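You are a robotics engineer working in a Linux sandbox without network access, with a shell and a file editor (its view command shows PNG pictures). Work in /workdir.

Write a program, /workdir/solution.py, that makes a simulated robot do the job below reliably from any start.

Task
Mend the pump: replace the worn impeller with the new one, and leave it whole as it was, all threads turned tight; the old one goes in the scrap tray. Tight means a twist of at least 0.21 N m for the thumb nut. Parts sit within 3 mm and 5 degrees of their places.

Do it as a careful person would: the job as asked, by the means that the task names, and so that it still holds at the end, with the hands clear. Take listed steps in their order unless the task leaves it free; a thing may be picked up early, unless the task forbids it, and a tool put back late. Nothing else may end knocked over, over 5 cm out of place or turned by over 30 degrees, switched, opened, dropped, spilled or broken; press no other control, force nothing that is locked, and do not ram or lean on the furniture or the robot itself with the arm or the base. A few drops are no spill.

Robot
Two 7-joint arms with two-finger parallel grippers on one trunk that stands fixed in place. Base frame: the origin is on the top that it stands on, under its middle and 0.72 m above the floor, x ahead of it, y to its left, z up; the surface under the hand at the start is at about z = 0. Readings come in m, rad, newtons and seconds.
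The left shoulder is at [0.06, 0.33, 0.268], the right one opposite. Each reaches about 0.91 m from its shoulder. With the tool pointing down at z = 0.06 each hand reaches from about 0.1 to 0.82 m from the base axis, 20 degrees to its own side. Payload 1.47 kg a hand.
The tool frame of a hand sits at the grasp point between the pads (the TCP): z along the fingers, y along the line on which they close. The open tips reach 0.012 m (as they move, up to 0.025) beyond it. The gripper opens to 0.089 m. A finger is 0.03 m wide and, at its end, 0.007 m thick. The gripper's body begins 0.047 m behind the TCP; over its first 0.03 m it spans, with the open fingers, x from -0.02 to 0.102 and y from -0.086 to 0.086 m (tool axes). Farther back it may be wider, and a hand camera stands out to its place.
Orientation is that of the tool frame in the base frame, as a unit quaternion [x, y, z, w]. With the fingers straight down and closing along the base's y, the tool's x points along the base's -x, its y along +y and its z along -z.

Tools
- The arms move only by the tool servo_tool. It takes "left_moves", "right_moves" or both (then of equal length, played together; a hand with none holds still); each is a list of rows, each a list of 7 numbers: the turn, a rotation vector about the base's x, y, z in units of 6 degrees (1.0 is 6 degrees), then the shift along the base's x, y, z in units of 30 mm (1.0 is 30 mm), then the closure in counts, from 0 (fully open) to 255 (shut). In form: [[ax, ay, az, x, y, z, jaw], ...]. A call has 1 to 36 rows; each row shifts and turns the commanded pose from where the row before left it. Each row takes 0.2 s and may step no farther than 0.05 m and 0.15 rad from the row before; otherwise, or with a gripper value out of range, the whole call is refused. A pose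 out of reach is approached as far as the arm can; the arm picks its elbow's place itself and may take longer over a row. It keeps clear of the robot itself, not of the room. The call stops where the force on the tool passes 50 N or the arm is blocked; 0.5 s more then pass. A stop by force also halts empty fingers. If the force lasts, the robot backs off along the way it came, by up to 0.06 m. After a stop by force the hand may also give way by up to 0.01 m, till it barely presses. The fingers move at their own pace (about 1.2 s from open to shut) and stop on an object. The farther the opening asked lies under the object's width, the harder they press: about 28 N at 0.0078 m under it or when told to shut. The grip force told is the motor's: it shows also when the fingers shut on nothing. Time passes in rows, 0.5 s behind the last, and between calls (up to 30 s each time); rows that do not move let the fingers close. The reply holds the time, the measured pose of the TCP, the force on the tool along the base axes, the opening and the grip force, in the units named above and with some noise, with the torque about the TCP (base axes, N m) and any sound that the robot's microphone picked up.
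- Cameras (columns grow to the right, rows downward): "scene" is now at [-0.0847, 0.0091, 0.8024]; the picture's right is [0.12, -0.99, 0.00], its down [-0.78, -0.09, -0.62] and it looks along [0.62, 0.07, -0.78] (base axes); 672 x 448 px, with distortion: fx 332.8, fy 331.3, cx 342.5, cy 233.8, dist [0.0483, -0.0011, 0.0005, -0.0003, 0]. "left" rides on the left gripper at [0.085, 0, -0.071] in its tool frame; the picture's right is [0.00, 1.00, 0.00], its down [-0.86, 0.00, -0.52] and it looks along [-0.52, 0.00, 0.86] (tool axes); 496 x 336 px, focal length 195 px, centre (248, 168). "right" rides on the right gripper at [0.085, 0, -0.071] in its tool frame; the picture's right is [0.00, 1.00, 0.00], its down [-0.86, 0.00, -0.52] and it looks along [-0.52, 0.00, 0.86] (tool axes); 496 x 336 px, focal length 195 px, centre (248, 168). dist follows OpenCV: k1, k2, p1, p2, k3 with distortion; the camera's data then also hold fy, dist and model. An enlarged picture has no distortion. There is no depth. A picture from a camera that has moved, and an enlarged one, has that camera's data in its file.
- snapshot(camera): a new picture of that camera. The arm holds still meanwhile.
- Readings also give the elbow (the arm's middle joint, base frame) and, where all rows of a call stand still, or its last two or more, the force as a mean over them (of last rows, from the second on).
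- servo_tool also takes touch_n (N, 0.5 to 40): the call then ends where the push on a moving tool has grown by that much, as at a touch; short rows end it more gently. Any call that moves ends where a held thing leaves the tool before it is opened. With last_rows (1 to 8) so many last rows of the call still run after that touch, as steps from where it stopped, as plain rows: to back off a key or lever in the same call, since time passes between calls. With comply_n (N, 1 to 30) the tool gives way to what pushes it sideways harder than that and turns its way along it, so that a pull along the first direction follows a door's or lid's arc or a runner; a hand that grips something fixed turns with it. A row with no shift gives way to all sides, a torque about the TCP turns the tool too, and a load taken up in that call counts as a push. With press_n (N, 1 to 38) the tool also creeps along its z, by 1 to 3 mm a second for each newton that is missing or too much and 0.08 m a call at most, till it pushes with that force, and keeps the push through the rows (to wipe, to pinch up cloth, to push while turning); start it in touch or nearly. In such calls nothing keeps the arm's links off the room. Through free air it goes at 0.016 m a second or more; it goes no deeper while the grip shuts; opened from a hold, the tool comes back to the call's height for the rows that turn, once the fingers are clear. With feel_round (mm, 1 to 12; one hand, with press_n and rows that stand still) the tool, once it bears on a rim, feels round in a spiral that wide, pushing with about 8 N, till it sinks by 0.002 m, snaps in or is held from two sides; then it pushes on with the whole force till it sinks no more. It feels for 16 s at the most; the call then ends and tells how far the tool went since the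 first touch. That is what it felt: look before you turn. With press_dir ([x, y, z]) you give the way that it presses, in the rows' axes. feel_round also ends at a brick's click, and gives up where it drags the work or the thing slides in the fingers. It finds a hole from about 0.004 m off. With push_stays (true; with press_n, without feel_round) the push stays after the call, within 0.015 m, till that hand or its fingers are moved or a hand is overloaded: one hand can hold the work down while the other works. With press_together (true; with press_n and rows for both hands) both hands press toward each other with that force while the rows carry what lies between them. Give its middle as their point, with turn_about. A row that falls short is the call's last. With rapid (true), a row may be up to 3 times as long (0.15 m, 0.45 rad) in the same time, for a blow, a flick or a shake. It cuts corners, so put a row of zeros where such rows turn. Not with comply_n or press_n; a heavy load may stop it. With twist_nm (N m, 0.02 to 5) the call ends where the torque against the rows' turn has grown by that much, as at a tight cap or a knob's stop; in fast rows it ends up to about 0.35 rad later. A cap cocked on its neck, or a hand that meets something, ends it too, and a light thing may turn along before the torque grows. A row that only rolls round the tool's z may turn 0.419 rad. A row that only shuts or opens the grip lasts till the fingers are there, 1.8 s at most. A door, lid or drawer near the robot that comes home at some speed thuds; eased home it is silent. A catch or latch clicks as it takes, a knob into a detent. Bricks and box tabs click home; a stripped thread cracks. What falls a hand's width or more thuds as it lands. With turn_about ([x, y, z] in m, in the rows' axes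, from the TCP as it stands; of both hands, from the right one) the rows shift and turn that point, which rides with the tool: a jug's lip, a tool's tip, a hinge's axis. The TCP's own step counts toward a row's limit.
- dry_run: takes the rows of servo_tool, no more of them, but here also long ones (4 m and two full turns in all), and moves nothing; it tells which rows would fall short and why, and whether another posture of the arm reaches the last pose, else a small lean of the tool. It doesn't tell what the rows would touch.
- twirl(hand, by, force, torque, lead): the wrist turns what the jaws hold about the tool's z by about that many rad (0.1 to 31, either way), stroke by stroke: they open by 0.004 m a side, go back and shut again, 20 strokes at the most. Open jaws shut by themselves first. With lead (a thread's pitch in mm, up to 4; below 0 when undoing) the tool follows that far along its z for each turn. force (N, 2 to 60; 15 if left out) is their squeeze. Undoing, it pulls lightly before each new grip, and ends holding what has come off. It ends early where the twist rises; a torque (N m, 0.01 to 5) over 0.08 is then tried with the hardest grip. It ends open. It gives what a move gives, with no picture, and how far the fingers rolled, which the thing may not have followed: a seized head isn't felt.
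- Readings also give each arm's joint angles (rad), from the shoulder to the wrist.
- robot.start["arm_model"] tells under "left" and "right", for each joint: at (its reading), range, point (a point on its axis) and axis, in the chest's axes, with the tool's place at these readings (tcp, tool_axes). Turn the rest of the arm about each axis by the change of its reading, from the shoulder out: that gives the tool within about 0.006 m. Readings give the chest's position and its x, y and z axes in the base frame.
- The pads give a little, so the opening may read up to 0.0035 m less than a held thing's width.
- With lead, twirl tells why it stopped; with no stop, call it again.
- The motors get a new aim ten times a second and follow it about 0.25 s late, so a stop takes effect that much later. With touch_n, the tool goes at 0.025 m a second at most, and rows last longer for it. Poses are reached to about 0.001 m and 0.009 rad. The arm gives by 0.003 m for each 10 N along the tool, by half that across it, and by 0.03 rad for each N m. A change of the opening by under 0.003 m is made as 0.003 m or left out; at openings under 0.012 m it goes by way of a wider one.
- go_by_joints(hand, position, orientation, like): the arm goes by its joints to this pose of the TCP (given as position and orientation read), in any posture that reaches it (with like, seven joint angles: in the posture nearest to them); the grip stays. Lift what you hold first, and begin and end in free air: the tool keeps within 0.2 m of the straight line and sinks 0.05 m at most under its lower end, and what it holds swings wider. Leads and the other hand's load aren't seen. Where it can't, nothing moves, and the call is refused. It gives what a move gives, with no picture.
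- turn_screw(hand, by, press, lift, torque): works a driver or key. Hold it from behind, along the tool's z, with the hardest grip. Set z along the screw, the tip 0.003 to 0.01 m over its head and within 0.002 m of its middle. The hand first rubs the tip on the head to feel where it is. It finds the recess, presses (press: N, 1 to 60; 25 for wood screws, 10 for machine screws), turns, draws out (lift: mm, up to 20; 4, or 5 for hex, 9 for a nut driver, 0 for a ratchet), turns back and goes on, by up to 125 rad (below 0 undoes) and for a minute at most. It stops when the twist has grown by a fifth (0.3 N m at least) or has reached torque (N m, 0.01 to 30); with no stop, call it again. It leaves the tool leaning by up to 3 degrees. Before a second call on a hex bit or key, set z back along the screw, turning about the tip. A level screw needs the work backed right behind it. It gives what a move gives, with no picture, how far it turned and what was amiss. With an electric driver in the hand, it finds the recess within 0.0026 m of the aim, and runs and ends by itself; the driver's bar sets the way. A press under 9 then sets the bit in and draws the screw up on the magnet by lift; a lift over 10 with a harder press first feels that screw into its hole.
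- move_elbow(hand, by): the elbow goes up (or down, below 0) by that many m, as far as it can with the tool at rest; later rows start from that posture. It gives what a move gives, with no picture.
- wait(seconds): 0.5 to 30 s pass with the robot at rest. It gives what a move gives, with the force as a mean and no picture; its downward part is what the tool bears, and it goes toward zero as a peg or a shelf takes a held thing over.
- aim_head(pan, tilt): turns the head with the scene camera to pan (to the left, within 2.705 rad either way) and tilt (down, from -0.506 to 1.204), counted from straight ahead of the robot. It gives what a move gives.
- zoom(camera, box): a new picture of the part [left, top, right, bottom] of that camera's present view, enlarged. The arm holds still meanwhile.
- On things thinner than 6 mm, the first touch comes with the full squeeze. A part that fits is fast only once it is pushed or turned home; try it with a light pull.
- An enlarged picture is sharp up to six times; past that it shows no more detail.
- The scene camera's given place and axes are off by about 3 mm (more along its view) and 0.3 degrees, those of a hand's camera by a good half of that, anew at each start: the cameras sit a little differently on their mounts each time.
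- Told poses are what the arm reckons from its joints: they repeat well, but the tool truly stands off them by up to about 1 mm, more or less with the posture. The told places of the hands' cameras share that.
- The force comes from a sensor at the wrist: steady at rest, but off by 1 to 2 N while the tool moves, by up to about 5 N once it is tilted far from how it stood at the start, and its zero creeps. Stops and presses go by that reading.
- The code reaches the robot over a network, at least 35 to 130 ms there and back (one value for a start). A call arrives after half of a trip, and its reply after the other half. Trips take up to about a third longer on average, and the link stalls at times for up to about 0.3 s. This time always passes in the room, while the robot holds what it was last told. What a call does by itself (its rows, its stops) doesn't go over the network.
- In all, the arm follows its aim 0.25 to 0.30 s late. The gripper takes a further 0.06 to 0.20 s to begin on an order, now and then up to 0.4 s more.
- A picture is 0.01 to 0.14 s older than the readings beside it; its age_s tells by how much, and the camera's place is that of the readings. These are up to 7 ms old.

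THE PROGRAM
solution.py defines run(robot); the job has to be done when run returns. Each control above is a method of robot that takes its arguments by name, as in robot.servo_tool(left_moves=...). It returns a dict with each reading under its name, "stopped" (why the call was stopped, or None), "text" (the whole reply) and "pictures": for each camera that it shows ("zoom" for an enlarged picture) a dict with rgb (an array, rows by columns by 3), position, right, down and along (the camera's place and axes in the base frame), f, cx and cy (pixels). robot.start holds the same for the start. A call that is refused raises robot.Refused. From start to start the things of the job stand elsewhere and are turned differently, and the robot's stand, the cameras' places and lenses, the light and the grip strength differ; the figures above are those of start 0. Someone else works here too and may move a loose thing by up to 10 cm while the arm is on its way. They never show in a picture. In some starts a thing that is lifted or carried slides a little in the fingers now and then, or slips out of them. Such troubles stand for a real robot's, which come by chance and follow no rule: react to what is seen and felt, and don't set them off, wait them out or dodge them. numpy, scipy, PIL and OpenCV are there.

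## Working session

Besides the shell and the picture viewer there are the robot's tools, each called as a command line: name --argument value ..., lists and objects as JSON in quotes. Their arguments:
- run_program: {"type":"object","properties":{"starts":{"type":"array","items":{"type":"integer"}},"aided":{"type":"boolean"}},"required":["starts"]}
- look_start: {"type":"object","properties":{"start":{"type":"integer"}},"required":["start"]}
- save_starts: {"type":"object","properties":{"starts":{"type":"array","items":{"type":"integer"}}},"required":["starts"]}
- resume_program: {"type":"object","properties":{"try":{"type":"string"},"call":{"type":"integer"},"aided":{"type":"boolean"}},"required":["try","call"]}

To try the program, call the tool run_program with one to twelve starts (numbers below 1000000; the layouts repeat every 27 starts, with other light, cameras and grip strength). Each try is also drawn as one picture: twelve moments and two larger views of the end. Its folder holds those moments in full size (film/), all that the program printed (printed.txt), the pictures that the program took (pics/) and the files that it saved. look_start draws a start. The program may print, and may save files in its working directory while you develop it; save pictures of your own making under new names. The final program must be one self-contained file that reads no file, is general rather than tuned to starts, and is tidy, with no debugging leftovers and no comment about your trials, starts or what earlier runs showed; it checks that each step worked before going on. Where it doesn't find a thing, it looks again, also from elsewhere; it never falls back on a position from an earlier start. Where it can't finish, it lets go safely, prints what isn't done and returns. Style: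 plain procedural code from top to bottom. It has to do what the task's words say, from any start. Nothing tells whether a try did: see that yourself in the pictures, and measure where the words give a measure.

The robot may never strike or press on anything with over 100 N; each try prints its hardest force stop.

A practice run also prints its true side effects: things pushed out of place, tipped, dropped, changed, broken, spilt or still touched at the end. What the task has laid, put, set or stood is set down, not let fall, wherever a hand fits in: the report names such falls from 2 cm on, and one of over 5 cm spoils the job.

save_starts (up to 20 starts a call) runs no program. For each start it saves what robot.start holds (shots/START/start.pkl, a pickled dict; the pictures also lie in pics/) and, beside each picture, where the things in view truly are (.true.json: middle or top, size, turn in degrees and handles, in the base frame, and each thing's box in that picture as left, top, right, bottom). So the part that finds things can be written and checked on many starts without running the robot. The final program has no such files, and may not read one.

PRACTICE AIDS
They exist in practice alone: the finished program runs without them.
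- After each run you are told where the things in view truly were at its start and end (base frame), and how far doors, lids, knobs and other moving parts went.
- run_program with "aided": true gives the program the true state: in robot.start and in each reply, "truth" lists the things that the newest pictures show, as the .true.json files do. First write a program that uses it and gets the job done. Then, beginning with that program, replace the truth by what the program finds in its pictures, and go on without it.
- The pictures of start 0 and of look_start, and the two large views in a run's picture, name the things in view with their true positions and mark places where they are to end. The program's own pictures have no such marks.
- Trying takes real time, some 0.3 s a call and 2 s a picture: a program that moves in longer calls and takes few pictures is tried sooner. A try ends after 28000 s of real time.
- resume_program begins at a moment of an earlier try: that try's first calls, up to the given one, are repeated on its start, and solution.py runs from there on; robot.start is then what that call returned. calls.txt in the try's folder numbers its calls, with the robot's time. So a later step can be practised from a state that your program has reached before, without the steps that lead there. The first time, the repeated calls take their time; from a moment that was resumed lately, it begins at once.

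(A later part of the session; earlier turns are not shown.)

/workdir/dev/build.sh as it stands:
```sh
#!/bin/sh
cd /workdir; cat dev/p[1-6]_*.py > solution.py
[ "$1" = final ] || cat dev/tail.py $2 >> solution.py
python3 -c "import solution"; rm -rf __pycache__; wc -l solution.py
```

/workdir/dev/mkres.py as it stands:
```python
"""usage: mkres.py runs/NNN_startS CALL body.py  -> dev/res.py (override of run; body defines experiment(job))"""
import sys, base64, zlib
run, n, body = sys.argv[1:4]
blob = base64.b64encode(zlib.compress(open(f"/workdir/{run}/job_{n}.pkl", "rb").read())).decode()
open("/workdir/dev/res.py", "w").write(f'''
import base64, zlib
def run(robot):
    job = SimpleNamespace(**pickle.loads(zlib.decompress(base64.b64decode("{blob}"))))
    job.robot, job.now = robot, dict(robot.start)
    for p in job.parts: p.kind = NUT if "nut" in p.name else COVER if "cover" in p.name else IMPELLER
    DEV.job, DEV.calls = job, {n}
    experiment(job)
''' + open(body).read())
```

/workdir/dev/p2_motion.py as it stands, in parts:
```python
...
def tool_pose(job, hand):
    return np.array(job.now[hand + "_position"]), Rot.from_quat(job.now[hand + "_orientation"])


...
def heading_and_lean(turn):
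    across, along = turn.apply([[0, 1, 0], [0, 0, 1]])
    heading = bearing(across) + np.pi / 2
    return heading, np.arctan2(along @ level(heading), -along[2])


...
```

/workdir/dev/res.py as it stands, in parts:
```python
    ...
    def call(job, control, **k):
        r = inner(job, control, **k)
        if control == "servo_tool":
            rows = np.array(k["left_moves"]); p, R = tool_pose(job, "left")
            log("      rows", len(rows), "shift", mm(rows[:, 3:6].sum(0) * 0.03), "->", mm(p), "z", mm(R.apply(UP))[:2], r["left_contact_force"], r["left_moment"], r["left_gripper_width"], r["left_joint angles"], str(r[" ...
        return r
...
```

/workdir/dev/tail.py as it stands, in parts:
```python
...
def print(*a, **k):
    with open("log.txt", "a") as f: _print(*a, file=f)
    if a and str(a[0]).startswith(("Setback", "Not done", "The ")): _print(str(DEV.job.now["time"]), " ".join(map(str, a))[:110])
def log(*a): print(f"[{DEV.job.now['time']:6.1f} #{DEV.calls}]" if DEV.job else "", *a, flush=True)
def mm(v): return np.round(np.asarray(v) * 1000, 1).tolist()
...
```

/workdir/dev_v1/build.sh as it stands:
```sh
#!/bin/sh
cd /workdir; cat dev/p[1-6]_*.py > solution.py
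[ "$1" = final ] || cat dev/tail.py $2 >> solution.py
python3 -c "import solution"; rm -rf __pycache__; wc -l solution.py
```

```bash
cd /workdir; grep -v "dry:" runs/022_start122/log.txt | cut -c1-300 | (head -24; echo ...; tail -62 | head -34)
```

```text
[   0.0 #0] == survey dry runs 0
[  15.1 #6]   snapshot scene v001
[  15.1 #6]   spot_tray (np.float64(1.18), [360.0, -515.0, 0.0])
[  15.1 #6]   spot_part ('new impeller', 1.08, [497.8, -266.5, 0.0])
[  15.1 #6] == measure_pump dry runs 2
[  18.9 #7]    elbow right [12.1, -268.8, 555.1] -> [53.2, -277.9, 561.1] 3.8s None
[  35.5 #20]   look pump v002 at [290.4, -276.3, 72.0] moved [-1.3, 1.2] share 0.94 
[  35.5 #20]   look pump v003 at [290.1, -275.9, 72.0] moved [-1.7, 1.6] share 0.95 
[  35.5 #20]   look pump v004 at [289.7, -276.2, 72.0] moved [-2.1, 1.4] share 0.95 
[  35.5 #20]   calibrated [0.0, -0.2, 0.7, -0.2, 1.7, 0.9] at [290.1, -276.1, 72.0] yaw -44.95 share 0.94
[  47.5 #24]    elbow left [-48.1, 266.8, 537.9] -> [64.9, 283.0, 562.1] 1.8s None
[  65.2 #38]   look pump v005 at [290.3, -274.8, 72.0] moved [0.2, 1.3] share 0.57 
[  65.2 #38]   look pump v006 at [289.0, -274.7, 72.0] moved [-1.0, 1.4] share 0.58 
[  65.2 #38]   look pump v007 at [287.6, -276.3, 72.0] moved [-2.5, -0.1] share 0.59 
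[  65.2 #38]   calibrated [1.4, -0.6, 2.0, 1.7, -0.3, -0.5] at [289.0, -275.6, 72.0] yaw -45.11 share 0.91
[  65.2 #38] == set_aside thumb nut dry runs 9
[  68.5 #39]    elbow left [27.2, 57.1, 383.0] -> [94.1, 105.0, 459.0] 3.3s None
[  68.5 #51]   choose_grasp ('thumb nut', ('left', [3.4, 0.0]))
[  78.9 #53]    note {} None [335.2, -321.7, 177.8] [0.2, -0.1, 0.0] -0.01 0.0888 left hand out of reach, approached as far as the arm can: row 1 (row 1: the arm is stretched; short by 0.003 m and 0.122 rad)
Setback: the left hand fell short
[  96.7 #82]    elbow right [1.9, -267.0, 553.1] -> [31.9, -272.0, 558.9] 1.2s None
[  96.7 #83]   choose_grasp ('thumb nut', ('right', [0.26, 0.0]))
[ 102.5 #85]   look thumb nut v008 at [338.0, -324.5, 80.0] moved [-0.1, -0.3] share 1.00 
[ 123.8 #100]    stop {'touch_n': 8}  [337.8, -323.9, 108.1] [0.0, 0.5, 0.1] 0.0 0.0272 
...
 arm; short by 0.003 m and 0.0 rad)
Setback: the left hand fell short
[ 750.6 #450]    note {'touch_n': 15} None [241.5, -227.4, 135.2] [0.5, 0.0, -0.3] -0.01 0.0612 left hand out of reach, approached as far as the arm can: row 1 (row 1: the arm would meet the other arm; short by 0.003 m and 0.0 rad)
Setback: the left hand fell short
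[ 752.7 #452]    note {'touch_n': 15} None [241.5, -227.4, 135.1] [0.6, -0.1, -0.3] -0.01 0.0713 left hand out of reach, approached as far as the arm can: row 1 (row 1: the arm would meet the other arm; short by 0.003 m and 0.0 rad)
Setback: the left hand fell short
[ 754.8 #454]    note {'touch_n': 15} None [241.5, -227.4, 135.1] [0.6, 0.0, -0.2] 0.0 0.0812 left hand out of reach, approached as far as the arm can: row 1 (row 1: the arm would meet the other arm; short by 0.003 m and 0.0 rad)
Setback: the left hand fell short
[ 756.7 #456]    note {'touch_n': 15} None [241.5, -227.3, 135.0] [0.5, -0.2, -0.4] 0.0 0.0888 left hand out of reach, approached as far as the arm can: row 1 (row 1: the arm would meet the other arm; short by 0.003 m and 0.0 rad)
Setback: the left hand fell short
[ 758.4 #458]    note {'touch_n': 15} None [241.5, -227.3, 135.0] [0.5, -0.1, -0.3] 0.0 0.0888 left hand out of reach, approached as far as the arm can: row 1 (row 1: the arm would meet the other arm; short by 0.003 m and 0.0 rad)
Setback: the left hand fell short
[ 760.1 #460]    note {'touch_n': 15} None [241.5, -227.4, 135.0] [0.6, -0.1, -0.3] 0.0 0.0888 left hand out of reach, approached as far as the arm can: row 1 (row 1: the arm would meet the other arm; short by 0.003 m and 0.0 rad)
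Setback: the left hand fell short
[ 760.1 #460] == withdraw dry runs 76
[ 761.8 #462]    note {'touch_n': 15} None [241.5, -227.4, 135.1] [0.5, -0.1, -0.3] -0.01 0.0888 left hand out of reach, approached as far as the arm can: row 1 (row 1: the arm would meet the other arm; short by 0.003 m and 0.0 rad)
Setback: the left hand fell short
[ 763.5 #464]    note {'touch_n': 15} None [241.5, -227.4, 135.0] [0.6, 0.0, -0.2] 0.0 0.0888 left hand out of reach, approached as far as the arm can: row 1 (row 1: the arm would meet the other arm; short by 0.003 m and 0.0 rad)
Setback: the left hand fell short
[ 765.2 #466]    note {'touch_n': 15} None [241.5, -227.3, 135.0] [0.4, 0.0, -0.2] 0.0 0.0888 left hand out of reach, approached as far as the arm can: row 1 (row 1: the arm would meet the other arm; short by 0.003 m and 0.0 rad)
Setback: the left hand fell short
[ 766.9 #468]    note {'touch_n': 15} None [241.5, -227.4, 135.0] [0.4, -0.1, -0.3] 0.0 0.0888 left hand out of reach, approached as far as the arm can: row 1 (row 1: the arm would meet the other arm; short by 0.003 m and 0.0 rad)
Setback: the left hand fell short
[ 768.6 #470]    note {'touch_n': 15} None [241.5, -227.4, 135.0] [0.5, 0.0, -0.2] -0.01 0.0888 left hand out of reach, approached as far as the arm can: row 1 (row 1: the arm would meet the other arm; short by 0.003 m and 0.0 rad)
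Setback: the left hand fell short
[ 770.3 #472]    note {'touch_n': 15} None [241.5, -227.4, 135.1] [0.5, 0.0, -0.1] -0.01 0.0888 left hand out of reach, approached as far as the arm can: row 1 (row 1: the arm would meet the other arm; short by 0.003 m and 0.0 rad)
Setback: the left hand fell short
[ 772.0 #474]    note {'touch_n': 15} None [241.5, -227.3, 135.0] [0.4, 0.0, -0.3] 0.0 0.0888 left hand out of reach, approached as far as the arm can: row 1 (row 1: the arm would meet the other arm; short by 0.003 m and 0.0 rad)
Setback: the left hand fell short
[ 773.7 #476]    note {'touch_n': 15} None [241.5, -227.3, 135.0] [0.6, 0.1, -0.4] -0.01 0.0888 left hand out of reach, approached as far as the arm can: row 1 (row 1: the arm would meet the other arm; short by 0.003 m and 0.0 rad)
Setback: the left hand fell short
Not done: fit and tighten the second nut; take the hands clear
```

```bash
cd /workdir; ls runs/022_start118 | head -80 | tr '\n' ' '; echo; sed -n 238,256p runs/022_start118/calls.txt | cut -c1-420; grep -n -i "force\b\|100" runs/022_start118/calls.txt | head -5 | cut -c1-300
```

```text
calls.txt film film.png job_0.pkl job_100.pkl job_161.pkl job_178.pkl job_283.pkl job_312.pkl job_335.pkl job_40.pkl job_405.pkl job_482.pkl job_7.pkl log.txt pics printed.txt solution.py v001_scene.jpg v001_scene.pkl v002_stand.jpg v002_stand.pkl v003_stand.jpg v003_stand.pkl v004_stand.jpg v004_stand.pkl v005_stand.jpg v005_stand.pkl v006_stand.jpg v006_stand.pkl v007_stand.jpg v007_stand.pkl v008_stand.jpg v008_stand.pkl v009_stand.jpg v009_stand.pkl v010_stand.jpg v010_stand.pkl v011_stand.jpg v011_stand.pkl v012_left.jpg v012_left.pkl v013_case.pk v013_lying.jpg v013_lying.pkl v014_lying.jpg v014_lying.pkl v015_case.pk v015_lying.jpg v015_lying.pkl v016_lying.jpg v016_lying.pkl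 v017_stand.jpg v017_stand.pkl v018_left.jpg v018_left.pkl v019_stand.jpg v019_stand.pkl v020_stand.jpg v020_stand.pkl v021_left.jpg v021_left.pkl v022_stand.jpg v022_stand.pkl v023_left.jpg v023_left.pkl v024_stand.jpg v024_stand.pkl v025_left.jpg v025_left.pkl v026_stand.jpg v026_stand.pkl v027_held.jpg v027_held.pkl v028_seat.jpg v028_seat.pkl v029_stand.jpg v029_stand.pkl v030_held.jpg v030_held.pkl 
238 470.1 s dry_run
239 474.1 s servo_tool
240 474.2 s zoom
241 475.9 s servo_tool
242 478.9 s servo_tool
243 479.7 s servo_tool
244 480.5 s servo_tool
245 481.3 s servo_tool
246 484.3 s servo_tool
247 485.1 s servo_tool
248 486.6 s servo_tool
249 487.8 s servo_tool
250 492.8 s servo_tool
251 493.7 s move_elbow
252 493.8 s dry_run
253 493.8 s dry_run
254 495.1 s servo_tool
255 495.1 s zoom
256 496.1 s move_elbow
58:58 100.3 s servo_tool
100:100 181.4 s servo_tool
```

```bash
cd /workdir; grep -v "dry:" runs/022_start122/log.txt | cut -c1-240 | awk '/== refit thumb/{c++} c>=1' | head -42; sed -n 436,448p runs/022_start122/calls.txt | cut -c1-200
```

```text
[ 484.6 #304] == refit thumb nut dry runs 65
[ 485.8 #307]   choose_grasp ('thumb nut', ('right', [0.26, 0.0]))
[ 490.9 #309]   look thumb nut v021 at [429.2, -356.7, 0.0] moved [-1.3, -1.3] share 1.00 
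[ 507.8 #322]   held thumb nut v022 slid [0.4, -0.2, -0.0] [0. 0.] share 0.97 
[ 513.1 #326]    stop {'touch_n': 4}  [337.1, -324.1, 113.0] [-0.2, -0.3, 0.4] 0.01 0.0276 
[ 513.1 #326]   push_on ('thumb nut', 'off seat', [-0.2, 0.4, 6.2], [-0.2, -0.3, 0.4])
[ 587.2 #363]    stop {'twist_nm': 0.15}  [338.1, -323.4, 106.8] [-0.9, -1.5, 0.0] -0.3 0.0272 
[ 603.5 #368] twirl 0.32 fingers rolled: 0.017 | strokes: 2 | stopped: the twist at the wrist rose to the torque asked for
[ 607.2 #372]   seated? v023 [338.0, -324.5, 80.3] share 1.00
[ 607.2 #372] == refit thumb nut dry runs 70
[ 614.4 #375]    elbow left [-9.0, 266.9, 551.0] -> [14.1, 270.1, 556.0] 1.2s None
[ 614.4 #377]   choose_grasp ('thumb nut', ('left', [-0.52, -0.0]))
[ 624.9 #380]   look thumb nut v024 at [278.4, -116.1, 0.0] moved [-2.1, -0.1] share 1.00 
[ 641.1 #391]   held thumb nut v025 slid [-1.5, 0.9, -2.7] [0. 0.] share 1.00 
[ 646.2 #395]    stop {'touch_n': 4}  [242.2, -228.6, 119.9] [0.2, -0.3, 0.1] -0.01 0.028 
[ 647.5 #396]    stop {'touch_n': 6}  [242.4, -228.7, 120.1] [0.4, -0.1, 0.3] -0.01 0.028 
[ 649.0 #397]    stop {'touch_n': 8}  [242.3, -228.3, 119.7] [0.3, 0.3, 0.0] 0.0 0.028 
[ 655.6 #402]    stop {'touch_n': 4}  [241.3, -227.2, 112.5] [1.2, 0.4, 1.0] 0.01 0.028 
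[ 655.6 #402]   push_on ('thumb nut', 'off seat', [-1.3, 1.4, 3.2], [1.2, 0.4, 1.0])
[ 727.3 #439]    stop {'twist_nm': 0.15}  [241.3, -228.0, 106.5] [-0.8, -3.2, -0.1] -0.09 0.0276 
[ 744.9 #444] twirl 0.32 fingers rolled: 0.175 | strokes: 2 | stopped: the twist at the wrist rose to the torque asked for
[ 746.6 #446]    note {} None [242.1, -227.1, 134.9] [1.3, -0.2, -0.3] -0.01 0.0412 left hand out of reach, approached as far as the arm can: row 1 (row 1: the arm would meet the other arm; short by 0.013 m and 0.0 rad)
Setback: the left hand fell short
[ 748.5 #448]    note {'touch_n': 15} None [241.5, -227.4, 135.2] [0.7, 0.0, -0.4] -0.01 0.0512 left hand out of reach, approached as far as the arm can: row 1 (row 1: the arm would meet the other arm; short by 0.003 m and 0.0 rad)
Setback: the left hand fell short
[ 750.6 #450]    note {'touch_n': 15} None [241.5, -227.4, 135.2] [0.5, 0.0, -0.3] -0.01 0.0612 left hand out of reach, approached as far as the arm can: row 1 (row 1: the arm would meet the other arm; short by 0.003 m and 0.0 rad)
Setback: the left hand fell short
[ 752.7 #452]    note {'touch_n': 15} None [241.5, -227.4, 135.1] [0.6, -0.1, -0.3] -0.01 0.0713 left hand out of reach, approached as far as the arm can: row 1 (row 1: the arm would meet the other arm; short by 0.003 m and 0.0 rad)
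Setback: the left hand fell short
[ 754.8 #454]    note {'touch_n': 15} None [241.5, -227.4, 135.1] [0.6, 0.0, -0.2] 0.0 0.0812 left hand out of reach, approached as far as the arm can: row 1 (row 1: the arm would meet the other arm; short by 0.003 m and 0.0 rad)
Setback: the left hand fell short
[ 756.7 #456]    note {'touch_n': 15} None [241.5, -227.3, 135.0] [0.5, -0.2, -0.4] 0.0 0.0888 left hand out of reach, approached as far as the arm can: row 1 (row 1: the arm would meet the other arm; short by 0.003 m and 0.0 rad)
Setback: the left hand fell short
[ 758.4 #458]    note {'touch_n': 15} None [241.5, -227.3, 135.0] [0.5, -0.1, -0.3] 0.0 0.0888 left hand out of reach, approached as far as the arm can: row 1 (row 1: the arm would meet the other arm; short by 0.003 m and 0.0 rad)
Setback: the left hand fell short
[ 760.1 #460]    note {'touch_n': 15} None [241.5, -227.4, 135.0] [0.6, -0.1, -0.3] 0.0 0.0888 left hand out of reach, approached as far as the arm can: row 1 (row 1: the arm would meet the other arm; short by 0.003 m and 0.0 rad)
Setback: the left hand fell short
[ 760.1 #460] == withdraw dry runs 76
[ 761.8 #462]    note {'touch_n': 15} None [241.5, -227.4, 135.1] [0.5, -0.1, -0.3] -0.01 0.0888 left hand out of reach, approached as far as the arm can: row 1 (row 1: the arm would meet the other arm; short by 0.003 m and 0.0 rad)
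Setback: the left hand fell short
[ 763.5 #464]    note {'touch_n': 15} None [241.5, -227.4, 135.0] [0.6, 0.0, -0.2] 0.0 0.0888 left hand out of reach, approached as far as the arm can: row 1 (row 1: the arm would meet the other arm; short by 0.003 m and 0.0 rad)
Setback: the left hand fell short
436 722.2 s servo_tool
437 723.0 s servo_tool
438 724.5 s servo_tool
439 727.3 s servo_tool
440 729.0 s servo_tool
441 730.0 s servo_tool
442 730.9 s servo_tool
443 732.3 s servo_tool
444 744.9 s twirl
445 745.8 s servo_tool
446 746.6 s servo_tool
447 747.7 s servo_tool
448 748.5 s servo_tool
```

View /workdir/runs/022_start122/film.png

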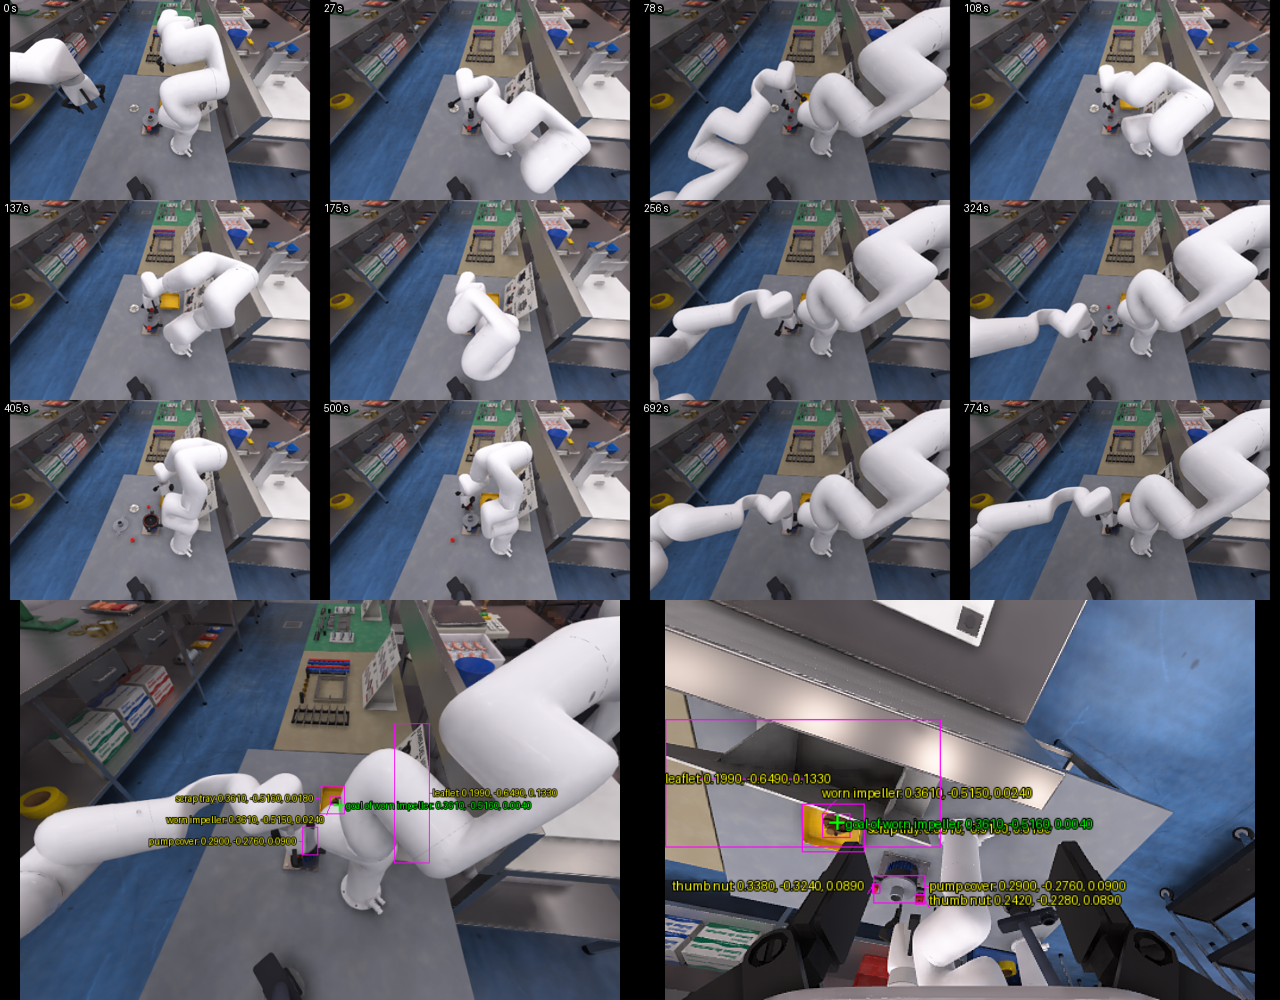

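```bash
cd /workdir; grep -v "dry:" runs/022_start118/log.txt | grep -n -E "stop|twirl|note|elbow" | cut -c1-300; cat runs/022_start118/printed.txt | head; awk '{print $4}' runs/022_start118/calls.txt | sort | uniq -c
```

```text
6:[  24.9 #8]    elbow right [-67.0, -270.0, 531.1] -> [7.9, -268.0, 554.2] 3.8s None
11:[  56.5 #26]    elbow left [-74.9, 271.9, 527.2] -> [76.1, 288.0, 561.9] 1.9s None
17:[  75.7 #41]    elbow left [125.0, 85.0, 423.9] -> [160.2, 204.8, 518.8] 3.1s None
20:[  99.2 #57]    stop {'touch_n': 8}  [618.9, 59.0, 108.0] [0.7, -0.7, 0.4] 0.03 0.0281 
21:[ 110.3 #63]    stop {'touch_n': 8}  [619.2, 59.5, 110.0] [0.3, -0.8, 0.7] 0.01 0.0281 
22:[ 121.6 #69]    stop {'touch_n': 8}  [619.0, 59.4, 109.7] [0.8, -0.8, 0.4] 0.01 0.0281 
23:[ 133.3 #75]    stop {'touch_n': 8}  [619.0, 59.7, 111.2] [0.8, -1.0, 0.5] 0.02 0.0281 
24:[ 145.0 #81]    stop {'touch_n': 8}  [619.6, 59.5, 111.9] [0.4, -0.8, 0.2] -0.01 0.0275 
25:[ 156.4 #87]    stop {'touch_n': 8}  [619.0, 59.5, 113.4] [0.6, -0.4, 0.3] 0.03 0.0273 
26:[ 178.0 #98]    stop {'touch_n': 4}  [625.4, 200.5, 27.3] [0.4, -0.2, 0.6] 0.0 0.0273 
29:[ 182.9 #101]    elbow left [220.1, 111.0, 391.1] -> [243.1, 223.1, 477.0] 1.5s None
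32:[ 205.7 #117]    stop {'touch_n': 8}  [482.9, 58.9, 108.5] [0.9, -3.0, 0.3] 0.0 0.0275 
33:[ 216.8 #123]    stop {'touch_n': 8}  [482.7, 59.6, 108.6] [0.1, -1.2, 0.2] 0.01 0.0275 
34:[ 227.9 #129]    stop {'touch_n': 8}  [483.0, 59.8, 109.8] [1.9, -3.0, 0.1] 0.02 0.0281 
35:[ 239.3 #135]    stop {'touch_n': 8}  [483.1, 59.7, 111.4] [1.6, -3.2, 0.0] 0.0 0.0281 
36:[ 250.6 #141]    stop {'touch_n': 8}  [482.7, 59.7, 111.7] [0.2, -1.5, 0.2] 0.04 0.0281 
37:[ 262.0 #147]    stop {'touch_n': 8}  [483.2, 59.5, 113.2] [0.7, -1.0, 0.1] 0.02 0.0275 
38:[ 291.5 #159]    stop {'touch_n': 4}  [398.7, 34.3, 27.0] [0.1, 0.0, 0.5] 0.01 0.0273 
41:[ 296.1 #162]    elbow left [104.9, 206.9, 536.0] -> [126.0, 230.1, 541.0] 1.2s None
44:[ 323.0 #176]    stop {'touch_n': 4}  [429.1, 244.9, 39.4] [-0.2, 0.0, 0.2] 0.0 0.038 
49:[ 346.0 #193]    stop {'touch_n': 36} stopped in row 9 (left hand): the held thing left the tool; the commanded pose is now the measured one [539.1, 72.8, 135.3] [-0.1, 0.6, -1.4] -0.02 0.0 
53:[ 355.0 #200]    elbow left [234.0, 345.0, 508.9] -> [174.1, 308.1, 542.0] 1.6s None
54:[ 357.7 #204]    elbow left [171.2, 309.1, 543.1] -> [145.9, 284.0, 549.1] 1.4s None
59:[ 458.6 #229]    stop {'touch_n': 4}  [415.5, -70.7, 49.9] [0.1, 0.0, 0.3] 0.0 0.022 
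74:[ 532.8 #278]    stop {'touch_n': 4}  [760.0, -51.0, 58.4] [-0.3, 0.6, -0.7] -0.01 0.0215 
83:[ 563.2 #302]    stop {'touch_n': 4}  [551.9, 59.0, 116.2] [-0.5, -0.9, 0.2] 0.0 0.0215 
84:[ 564.4 #303]    stop {'touch_n': 6}  [552.1, 58.8, 116.0] [-0.3, -0.6, 0.1] 0.0 0.0215 
85:[ 565.9 #304]    stop {'touch_n': 8}  [552.3, 58.6, 113.7] [0.7, -1.2, -0.3] 0.01 0.0215 
86:[ 567.8 #305]    stop {'touch_n': 14}  [552.2, 58.5, 112.5] [-0.5, -0.7, 0.7] 0.0 0.0215 
87:[ 570.2 #306]    stop {'touch_n': 25}  [552.4, 58.4, 109.5] [2.5, -3.9, -4.1] 0.0 0.0215 
88:[ 573.6 #307]    note {'touch_n': 38} None [552.1, 58.6, 96.0] [-10.1, 3.0, 20.5] -0.08 0.0215 
96:[ 607.3 #330]    stop {'touch_n': 4}  [551.5, 59.4, 112.2] [0.1, -0.3, 0.0] -0.01 0.038 
104:[ 635.2 #354]    stop {'touch_n': 4}  [620.0, 59.2, 118.9] [-0.7, 0.1, -0.1] 0.0 0.0281 
105:[ 636.6 #355]    stop {'touch_n': 6}  [619.8, 59.2, 118.7] [-0.5, 0.0, 0.1] 0.0 0.0281 
106:[ 638.0 #356]    stop {'touch_n': 8}  [619.7, 59.2, 118.5] [-0.7, -0.2, 0.0] 0.0 0.0281 
107:[ 642.7 #359]    stop {'touch_n': 4}  [618.4, 59.4, 112.3] [1.0, -2.3, 0.4] 0.01 0.0281 
109:[ 712.7 #396]    stop {'twist_nm': 0.15}  [617.5, 61.9, 106.4] [-3.2, 3.2, 2.3] -0.22 0.0273 
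110:[ 730.1 #401] twirl 0.32 fingers rolled: 0.017 | strokes: 2 | stopped: the twist at the wrist rose to the torque asked for
116:[ 757.1 #423]    stop {'touch_n': 4}  [482.9, 60.8, 112.9] [0.1, 0.3, 0.6] 0.01 0.0273 
118:[ 828.3 #460]    stop {'twist_nm': 0.15}  [481.9, 60.2, 106.8] [-0.8, -0.5, 0.2] -0.2 0.0273 
119:[ 835.7 #465] twirl 0.32 stops so far: 1, the hardest at 100 N | stopped: the force on the tool passed its limit at 100 N (the readings are from after the stop); the commanded pose is now the measured one | fingers rolled: 0.0 | strokes: 1
120:[ 844.1 #473]    stop {'twist_nm': 0.15}  [482.4, 58.9, 106.8] [-0.6, -0.4, 1.0] -0.13 0.0267 
121:[ 863.3 #478] twirl 0.28 stops so far: 1, the hardest at 100 N | fingers rolled: 0.454 | strokes: 2 | stopped: the twist at the wrist rose to the torque asked for
346.0 Setback: the worn impeller slipped out of the fingers
486.6 Setback: the fingers missed the worn impeller
877.4 The pump is mended.
     55 dry_run
     20 move_elbow
    372 servo_tool
      6 snapshot
      3 twirl
     30 zoom
```

View /workdir/runs/022_start118/film.png

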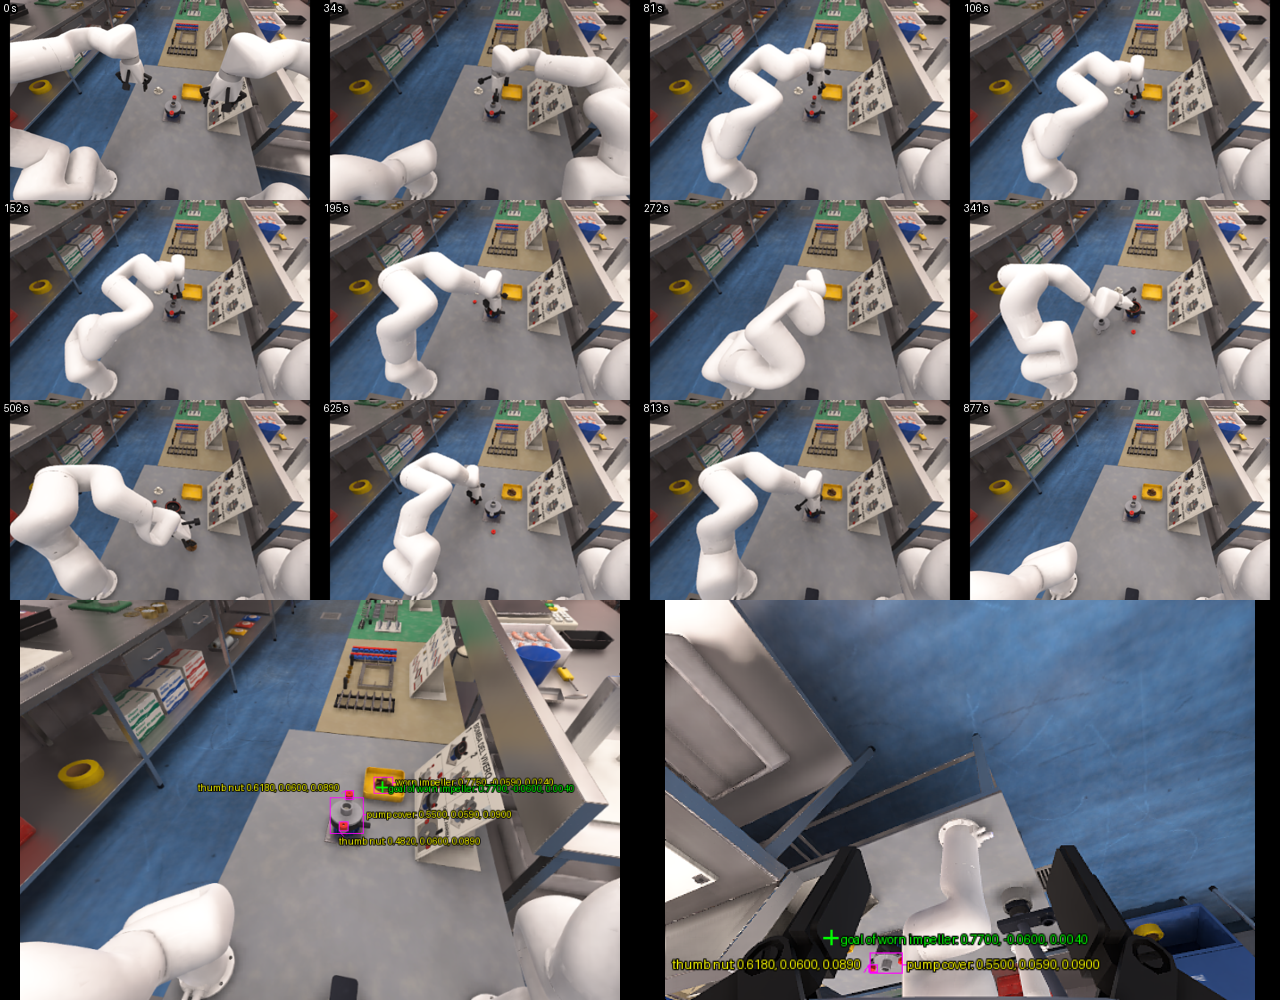

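```bash
cd /workdir; grep -H "passed its limit" runs/*/log.txt runs/*/printed.txt 2>/dev/null | cut -c1-330; echo; grep -h "twirl" runs/01[5-9]*/log.txt runs/02*/log.txt | sed 's/.*twirl/twirl/' | sed 's/stops so far[^|]*| //' | awk -F'|' '{print $2, $3}' | sort | uniq -c | sort -rn | head; grep -h "twist_nm': 0.15" runs/02*/log.txt | awk '{print $(NF-1)}' | sort -n | tr '\n' ' '; echo; grep -h "fingers rolled" runs/02*/log.txt | sed 's/.*rolled: //' | awk '{print $1}' | sort -n | tr '\n' ' '; ls runs | head -30 | tr '\n' ' '; cat dev/e3.py | head -60
```

```text
runs/017_start0/log.txt:[ 473.6 #241]    stop {} stopped in row 17 (left hand): the force on the tool passed its limit at 71 N (the readings are from after the stop); the commanded pose is now the measured one [382.3, 31.0, 101.4] [-1.7, -8.7, -0.1] 0.02 0.0 
runs/017_start0/log.txt:Setback: stopped in row 17 (left hand): the force on the tool passed its limit at 71 N (the readings are from after the stop); the commanded pose is now the measured one
runs/022_start118/log.txt:[ 835.7 #465] twirl 0.32 stops so far: 1, the hardest at 100 N | stopped: the force on the tool passed its limit at 100 N (the readings are from after the stop); the commanded pose is now the measured one | fingers rolled: 0.0 | strokes: 1
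runs/009_start0/printed.txt:STOP stopped in row 4 (left hand): the force on the tool passed its limit at 72 N (th
runs/009_start0/printed.txt:STOP stopped in row 4 (left hand): the force on the tool passed its limit at 57 N (th
runs/009_start0/printed.txt:STOP stopped in row 5 (left hand): the force on the tool passed its limit at 64 N (th
runs/009_start0/printed.txt:STOP stopped in row 4 (left hand): the force on the tool passed its limit at 65 N (th
runs/009_start0/printed.txt:STOP stopped in row 3 (left hand): the force on the tool passed its limit at 108 N (t
runs/009_start0/printed.txt:STOP stopped in row 5 (left hand): the force on the tool passed its limit at 52 N (th
runs/009_start0/printed.txt:STOP stopped in row 3 (left hand): the force on the tool passed its limit at 58 N (th
runs/009_start0/printed.txt:STOP stopped in row 3 (left hand): the force on the tool passed its limit at 70 N (th
runs/009_start0/printed.txt:STOP stopped in row 3 (left hand): the force on the tool passed its limit at 71 N (th
runs/009_start0/printed.txt:STOP stopped in row 2 (left hand): the force on the tool passed its limit at 70 N (th
runs/009_start0/printed.txt:STOP stopped in row 4 (left hand): the force on the tool passed its limit at 58 N (th
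runs/015_start0/printed.txt:[ 404.5 #228]    stop {} stopped in row 12 (left hand): the force on the tool passed its limit at 63 N (the readings are from after the stop); the commanded pose is now the measured one [382.2, 37.2, 101.7] [0.8, -2.5, -0.2] -0.04 0.0 stops so far: 1, the hardest at 63 N
runs/015_start0/printed.txt:Setback: stopped in row 12 (left hand): the force on the tool passed its limit at 63 N (the readings are from after the stop); the commanded pose is now the measured one
runs/017_start0/printed.txt:473.6 Setback: stopped in row 17 (left hand): the force on the tool passed its limit at 71 N (the readings are from 

     52  strokes: 2   stopped: the twist at the wrist rose to the torque asked for
      1  strokes: 7   stopped: the twist at the wrist rose to the torque asked for
      1  strokes: 5   stopped: the twist at the wrist rose to the torque asked for
      1  strokes: 4   stopped: the twist at the wrist rose to the torque asked for
      1  strokes: 4 
      1  strokes: 3   stopped: the twist at the wrist rose to the torque asked for
      1  strokes: 3 
      1  fingers rolled: 0.0   strokes: 1
-0.3 -0.3 -0.3 -0.28 -0.27 -0.25 -0.25 -0.23 -0.22 -0.2 -0.18 -0.17 -0.17 -0.15 -0.13 -0.13 -0.12 -0.11 -0.1 -0.1 -0.09 -0.09 -0.08 -0.08 -0.08 -0.07 -0.06 -0.05 -0.04 -0.03 -0.03 0.01 
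0.0 0.017 0.017 0.017 0.017 0.017 0.122 0.175 0.175 0.175 0.175 0.175 0.175 0.175 0.175 0.192 0.209 0.244 0.279 0.279 0.314 0.454 0.506 0.524 0.524 0.524 0.524 0.646 1.082 3.194 3.211 3.997 003_start13 004_start0 005_start0 006_start0 007_start0 008_start0 009_start0 010_start0 011_start7 012_start27 012_start28 012_start29 012_start30 012_start31 012_start32 012_start33 012_start34 012_start35 013_start38 013_start40 013_start41 013_start46 013_start47 013_start48 013_start51 014_start0 015_start0 016_start12 016_start16 016_start25 def set_aside(job, part):
    part = job.new; job.mount = {h: np.zeros(6) for h in SIDE}
    hand = pick_up(job, part)
    def rel(tag):
        x = true_of(part, tool_pose(job, hand)[0]); p, R = tool_pose(job, hand)
        log("REL", tag, "tcp", mm(p), "part in tool", x and mm(R.inv().apply(np.array(x["centre"]) - p)), x and (x["tilt"], round((x["yaw"] - np.degrees(heading_and_lean(R)[0])) % 360), x["foot_top_z"]), job.now[hand + "_gripper_width"], job.now[hand+"_grip_force"])
    rel("lifted")
    try:
        s = present_stance(job, hand); s[2] = 0.17
        follow(job, hand, [pose_of(hand, s)]); rel("up")
        for k in range(12):
            t = s.copy(); t[1] = (0.33, 0.55)[k % 2]; t[0] += 0.15 * (k % 3 - 1); t[3] = (0, 0.6)[k // 2 % 2]
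            travel(job, hand, pose_of(hand, t)); rel(k)
        put_on_bench(job, hand, part)
    except Setback as e:
        log("REL setback", e); call(job, "wait", seconds=1); rel("after")
    raise GiveUp("experiment over")
def withdraw(job): pass
```

```bash
cd /workdir; tail -60 runs/009_start0/solution.py | cut -c1-200; cut -c1-200 runs/009_start0/printed.txt | head -60
```

```text
    y=rot(h).apply([0,1,0]); return np.arctan2(y[0],-y[1])
def lean_now(h):
    z=rot(h).apply([0,0,1]); a=head_now(h); return np.arctan2(z[0]*np.cos(a)+z[1]*np.sin(a),-z[2])
def go(robot,h,p,heading=None,lean=0.0,w=None,step=0.04,**kw):
    p=np.array(p,float); p0=pos(h); h0=head_now(h); l0=lean_now(h)
    if heading is None: heading=h0
    if w is not None: JAW[h]=counts(w)
    s0=spin_now(h)+wrap(h0-azim(h,p0)-spin_now(h)); s1=wrap(heading-azim(h,p))
    dh=s1-s0+wrap(azim(h,p)-azim(h,p0))
    n=max(1,int(np.ceil(max(np.linalg.norm(p-p0)/step,np.hypot(dh,lean-l0)/0.14))))
    rr=[];P,R=p0,rot(h)
    for i in range(1,n+1):
        t=i/n; P1=p0+(p-p0)*t; R1=att(h0+dh*t,l0+(lean-l0)*t)
        rr.append(list((R1*R.inv()).as_rotvec()/np.radians(6))+list((P1-P)/0.03)+[JAW[h]]); P,R=P1,R1
    while rr:
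        r=rows(robot,h,rr[:36],**kw); rr=rr[36:]
        if r['stopped']: print('STOP',r['stopped'][:80]); break
    return r
def undo(robot,h,N):
    go(robot,h,N+[0,0,0.08],azim(h,N)-2.8,w=0.045); go(robot,h,N+[0,0,0.018],step=0.02); go(robot,h,N+[0,0,0.018])
    sg=1
    for i in range(12):
        jaw(robot,h,0.0); roll(robot,h,-5.6)
        f0=np.array(rows(robot,h,[[0]*6+[255]]*2)[h+'_contact_force'])
        f1=np.array(rows(robot,h,[[0,0,0,0,0,0.002/0.03,255]]+[[0]*6+[255]]*2)[h+'_contact_force']); st(h,'pull %s'%(f0,))
        if i>3 and f1[2]>-2.5: break
        JAW[h]=counts(0.037)
        rows(robot,h,[[0]*6+[JAW[h]],[0,0,0,0,0,-0.0012/0.03,JAW[h]]]); roll(robot,h,5.6)
def snap(robot,h,name): save(name,keep(robot.snapshot(camera=h))['pictures'][h])
def run(robot):
    keep(robot.start); h='left'
    move(robot,'right',[0.2,-0.4,0.4])
    for w in (0.088,0.06,0.04,0.028,0.018):
        go(robot,h,[0.30,0.16,0.035],azim(h,[0.3,0.16]),w=w); jaw(robot,h,w)
        go(robot,h,[0.30,0.16,0.0],step=0.002,touch_n=3); keep(robot.wait(seconds=0.5)); st(h,'tip')
    go(robot,h,[0.30,0.16,0.2])
    for N,T in ((np.array([0.382,0.06,0.089]),np.array([0.30,0.16,0.0])),(np.array([0.518,0.06,0.089]),np.array([0.30,0.08,0.0]))):
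        undo(robot,h,N)
        go(robot,h,pos(h)+[0,0,0.04],step=0.008); zoomat(robot,h,N+[0,0,0.03],0.04,'n%d'%(N[0]*100)); print(truth('thumb nut'))
        go(robot,h,[T[0],T[1],0.16],azim(h,T)); go(robot,h,T+[0,0,0.04]); go(robot,h,T+[0,0,0.02],step=0.002,touch_n=3); st(h,'set')
        jaw(robot,h,0.045); go(robot,h,T+[0,0,0.07]);  zoomat(robot,h,T+[0,0,0.01],0.04,'t%d'%(N[0]*100)); go(robot,h,T+[0,0,0.2])
    C=np.array([0.45,0.06,0.108])
    go(robot,h,C+[0,0,0.09],0.0,w=0.07); zoomat(robot,h,C-[0,0,0.02],0.09,'c0')
    go(robot,h,C+[0,0,0.003],0.0,step=0.02);go(robot,h,C+[0,0,0.003],0.0); jaw(robot,h,0); st(h,'cover'); snap(robot,h,'c1')
    go(robot,h,C+[0,0,0.04],0.0,step=0.004,touch_n=15); st(h,'lift'); snap(robot,h,'c2'); zoomat(robot,h,C+[0.068,0,0.005],0.04,'c3'); print(truth('pump cover'))
    T=np.array([0.47,0.22,0])
    go(robot,h,[T[0],T[1],0.15],0); go(robot,h,T+[0,0,0.055]); go(robot,h,T+[0,0,0.03],step=0.002,touch_n=3); st(h,'set')
    jaw(robot,h,0.06); go(robot,h,T+[0,0,0.13]);  zoomat(robot,h,T+[0,0,0.01],0.09,'c4'); go(robot,h,T+[0,0,0.2])
    C=np.array([0.45,0.06,0.092])
    go(robot,h,C+[0,0,0.09],0.0,w=0.05); zoomat(robot,h,C-[0,0,0.02],0.08,'w0')
    go(robot,h,C+[0,0,0.008],0.0,step=0.02);go(robot,h,C+[0,0,0.008],0.0); jaw(robot,h,0); st(h,'worn'); snap(robot,h,'w1')
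    go(robot,h,C+[0,0,0.06],0.0,step=0.004,touch_n=15); st(h,'lift'); zoomat(robot,h,C+[0,0,0.02],0.06,'w2'); print(truth('worn impeller'))
    T=np.array([0.67,-0.06,0])
    go(robot,h,[T[0],T[1],0.15],azim(h,T)); snap(robot,h,'w3'); go(robot,h,T+[0,0,0.07]); go(robot,h,T+[0,0,0.04],step=0.002,touch_n=3); st(h,'set')
    jaw(robot,h,0.05); go(robot,h,T+[0,0,0.13]);  zoomat(robot,h,T+[0,0,0.01],0.09,'w4'); go(robot,h,T+[0,0,0.2])
    go(robot,h,C+[0,0,0.08],0.0,w=0.08); zoomat(robot,h,C-[0,0,0.02],0.08,'s0');  zoomat(robot,h,C-[0,0,0.02],0.025,'s1')
    go(robot,h,C+[0,0,0.03],-1.57); zoomat(robot,h,C-[0,0,0.02],0.025,'s2')
    go(robot,h,C+[0,0,0.08],-1.57)
    T=np.array([0.669,0.108,0.04])
    go(robot,h,T+[0,0,0.13],azim(h,T));go(robot,h,T+[0,0,0.06],azim(h,T)); zoomat(robot,h,T-[0,0,0.02],0.05,'i0')
STOP stopped in row 13 (left hand): the force on the tool changed by as much as was a
tip t 12.3 p [0.2997 0.1595 0.0125] F [-0.4, 0.3, -0.1] M [-0.04, -0.05, 0.0] w 0.0883 g 0.0 yaw 144.8
STOP stopped in row 9 (left hand): the force on the tool changed by as much as was as
tip t 18.0 p [0.3    0.1602 0.0216] F [0.2, -0.1, 0.5] M [-0.01, 0.0, -0.01] w 0.0595 g 0.1 yaw 144.8
STOP stopped in row 7 (left hand): the force on the tool changed by as much as was as
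tip t 23.2 p [0.3003 0.1605 0.0243] F [0.0, 0.3, 0.4] M [-0.07, 0.01, 0.0] w 0.0397 g 0.0 yaw 144.3
STOP stopped in row 7 (left hand): the force on the tool changed by as much as was as
tip t 28.4 p [0.3002 0.1595 0.0253] F [-0.6, 0.3, 0.0] M [-0.03, -0.11, 0.0] w 0.0275 g 0.2 yaw 144.8
STOP stopped in row 7 (left hand): the force on the tool changed by as much as was as
tip t 33.6 p [0.3    0.1604 0.0256] F [-0.5, 0.5, 0.5] M [-0.07, -0.06, 0.01] w 0.0176 g 0.0 yaw 144.8
pull [-1.   3.3  0.9] t 49.4 p [0.3817 0.0602 0.1075] F [2.2, 1.3, -5.3] M [0.02, -0.14, 0.03] w 0.0272 g 27.6 yaw -59.1
pull [0.  2.5 3.3] t 61.8 p [0.3818 0.0604 0.1091] F [0.3, 2.5, -2.1] M [-0.06, -0.07, -0.01] w 0.0272 g 28.0 yaw -59.5
pull [-0.7  2.8  1.7] t 73.6 p [0.3819 0.0603 0.1093] F [1.4, 2.0, -4.0] M [0.02, -0.08, -0.03] w 0.028 g 28.1 yaw -59.3
pull [ 2.5  0.2 -0.2] t 85.9 p [0.3821 0.06   0.1103] F [0.4, -0.6, -2.0] M [0.06, -0.24, 0.02] w 0.0275 g 28.2 yaw -59.3
pull [0.6 3.5 2.2] t 97.7 p [0.3819 0.06   0.1113] F [0.3, 2.6, -1.6] M [0.06, -0.32, -0.01] w 0.0272 g 27.9 yaw -59.5
STOP stopped in row 4 (left hand): the force on the tool passed its limit at 72 N (th
[{'name': 'thumb nut', 'centre': [0.518, 0.06, 0.089], 'size': [0.028, 0.028, 0.018], 'yaw': 180.0, 'tilt': 0, 'foot_top_z': [0.08, 0.098]}, {'name': 'thumb nut', 'centre': [0.382, 0.06, 0.093], 'size
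STOP stopped in row 4 (left hand): the force on the tool passed its limit at 57 N (th
STOP stopped in row 4 (left hand): the held thing left the tool; the commanded pose i
STOP stopped in row 22 (left hand): the force on the tool changed by as much as was a
set t 106.5 p [0.3028 0.1581 0.0247] F [-0.3, -0.2, 0.0] M [0.02, -0.05, 0.01] w 0.0 g 20.3 yaw -77.4
pull [-0.8  0.2 -0.1] t 130.1 p [0.5179 0.0598 0.1068] F [1.0, -0.8, -5.0] M [0.13, -0.17, -0.01] w 0.0272 g 27.1 yaw -50.3
pull [-0.6  0.4  2.5] t 142.4 p [0.5179 0.0601 0.1082] F [0.6, -0.5, -2.4] M [-0.03, -0.06, 0.0] w 0.028 g 27.7 yaw -50.2
pull [-1.2 -0.3  2.8] t 154.1 p [0.5178 0.0597 0.109 ] F [0.1, -0.5, -2.3] M [-0.01, -0.14, 0.03] w 0.0275 g 27.7 yaw -50.2
pull [-1.4 -0.3  2.6] t 166.0 p [0.518  0.0598 0.1099] F [0.5, -0.9, -2.4] M [0.04, -0.06, 0.02] w 0.0272 g 28.3 yaw -50.2
pull [-1.   0.1  3. ] t 177.8 p [0.518  0.0601 0.1104] F [1.1, -0.1, -2.3] M [-0.2, 0.13, 0.0] w 0.0275 g 28.3 yaw -50.4
STOP stopped in row 5 (left hand): the force on the tool passed its limit at 64 N (th
[{'name': 'thumb nut', 'centre': [0.518, 0.06, 0.093], 'size': [0.028, 0.028, 0.018], 'yaw': -12.0, 'tilt': 0, 'foot_top_z': [0.084, 0.102]}, {'name': 'thumb nut', 'centre': [0.382, 0.06, 0.094], 'siz
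STOP stopped in row 4 (left hand): the force on the tool passed its limit at 65 N (th
STOP stopped in row 3 (left hand): the force on the tool passed its limit at 108 N (t
STOP stopped in row 1 (left hand): the force on the tool changed by as much as was as
set t 182.2 p [0.4913 0.0699 0.1049] F [0.4, 0.0, -0.2] M [0.0, 0.07, 0.0] w 0.0 g 23.0 yaw -61.9
STOP stopped in row 5 (left hand): the force on the tool passed its limit at 52 N (th
cover t 195.1 p [0.4506 0.0598 0.1116] F [-0.5, 0.2, 0.4] M [0.02, -0.02, 0.0] w 0.0381 g 28.0 yaw -179.8
STOP stopped in row 5 (left hand): the force on the tool changed by as much as was as
lift t 196.7 p [0.45   0.0603 0.1158] F [0.2, -0.8, -1.2] M [0.09, 0.02, 0.02] w 0.0381 g 28.0 yaw -179.8
[{'name': 'pump cover', 'centre': [0.45, 0.061, 0.094], 'size': [0.162, 0.106, 0.036], 'yaw': 180.0, 'tilt': 0, 'foot_top_z': [0.076, 0.112]}]
STOP stopped in row 3 (left hand): the force on the tool passed its limit at 58 N (th
STOP stopped in row 3 (left hand): the force on the tool passed its limit at 70 N (th
STOP stopped in row 2 (left hand): the force on the tool changed by as much as was as
set t 199.9 p [0.4491 0.0626 0.1224] F [-1.2, -1.9, -1.4] M [0.0, -0.07, 0.11] w 0.0376 g 27.3 yaw 175.0
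worn t 210.2 p [0.4513 0.0603 0.1043] F [-5.0, 2.5, 18.7] M [0.2, 0.03, 0.16] w 0.0381 g 28.4 yaw 180.0
STOP stopped in row 4 (left hand): the force on the tool changed by as much as was as
lift t 211.7 p [0.451  0.0603 0.1044] F [1.8, -0.5, 0.1] M [-0.1, -0.07, 0.06] w 0.0381 g 27.7 yaw -180.0
[{'name': 'worn impeller', 'centre': [0.45, 0.06, 0.072], 'size': [0.072, 0.072, 0.04], 'yaw': 180.0, 'tilt': 0, 'foot_top_z': [0.052, 0.092]}]
STOP stopped in row 3 (left hand): the force on the tool passed its limit at 71 N (th
STOP stopped in row 2 (left hand): the force on the tool passed its limit at 70 N (th
STOP stopped in row 2 (left hand): the force on the tool changed by as much as was as
set t 214.7 p [0.4611 0.0581 0.1051] F [-2.6, 0.7, 1.1] M [0.0, -0.2, 0.02] w 0.0381 g 27.9 yaw 176.5
STOP stopped in row 4 (left hand): the force on the tool passed its limit at 58 N (th
```

```bash
cd /workdir; sed -n 458,480p runs/022_start118/calls.txt | tr '\n' ';'; cat > /tmp/b.py <<'E'
def show(job, tag, hand="left"):
    n = job.now
    print("The", tag, mm(n[hand+"_position"]), "hd", round(heading_and_lean(tool_pose(job,hand)[1])[0],3), n[hand+"_contact_force"], n[hand+"_moment"], n[hand+"_gripper_width"], n[hand+"_grip_force"])
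    log(tag, n[hand+"_joint angles"], n[hand+"_elbow"])
def experiment(job):
    hand = job.hand = "left"; job.jaw[hand] = 255
    show(job, "start")
    r = call(job, "twirl", hand=hand, by=4.0, force=30, lead=1.0, torque=0.32)
    log(r["text"]); show(job, "after")
E
python3 dev/mkres.py runs/022_start118 405 /tmp/b.py; dev/build.sh x dev/res.py
```

```text
458 824.1 s servo_tool;459 825.5 s servo_tool;460 828.3 s servo_tool;461 829.5 s servo_tool;462 830.5 s servo_tool;463 831.4 s servo_tool;464 832.6 s servo_tool;465 835.7 s twirl;466 836.9 s servo_tool;467 837.0 s dry_run;468 837.0 s dry_run;469 838.4 s servo_tool;470 840.6 s servo_tool;471 841.4 s servo_tool;472 842.8 s servo_tool;473 844.1 s servo_tool;474 845.3 s servo_tool;475 847.1 s servo_tool;476 847.9 s servo_tool;477 849.1 s servo_tool;478 863.3 s twirl;479 864.7 s servo_tool;480 865.9 s servo_tool;1578 solution.py
```

resume_program --try "022_start118" --call 464 --aided true

```text
start 118: the program ran to its end; ended at 836 s after 1 calls; force stops 1, the hardest at 101 N; side effects: tp nut1 is still touched; picture: runs/023_start118/film.png
truly, at the start (base frame, m): new impeller middle [0.752, 0.2, 0.02], turned -113.0 degrees; pump cover middle [0.55, 0.06, 0.09], turned 180.0 degrees; thumb nut middle [0.618, 0.06, 0.089], turned 180.0 degrees; thumb nut middle [0.482, 0.06, 0.089], turned 180.0 degrees; scrap top [0.77, -0.06, 0.004], turned 180.0 degrees; leaflet middle [0.662, -0.273, 0.133], turned 179.0 degrees
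truly, at the end (base frame, m): new impeller middle [0.55, 0.06, 0.072], turned -108.0 degrees; pump cover middle [0.55, 0.059, 0.09], turned 180.0 degrees; thumb nut middle [0.618, 0.06, 0.089], turned -163.0 degrees; thumb nut middle [0.482, 0.06, 0.089], turned -14.0 degrees; worn impeller middle [0.775, -0.059, 0.024], turned -108.0 degrees; scrap top [0.77, -0.06, 0.004], turned 180.0 degrees; scrap tray middle [0.77, -0.06, 0.018], turned 180.0 degrees; leaflet middle [0.662, -0.273, 0.133], turned 179.0 degrees
```

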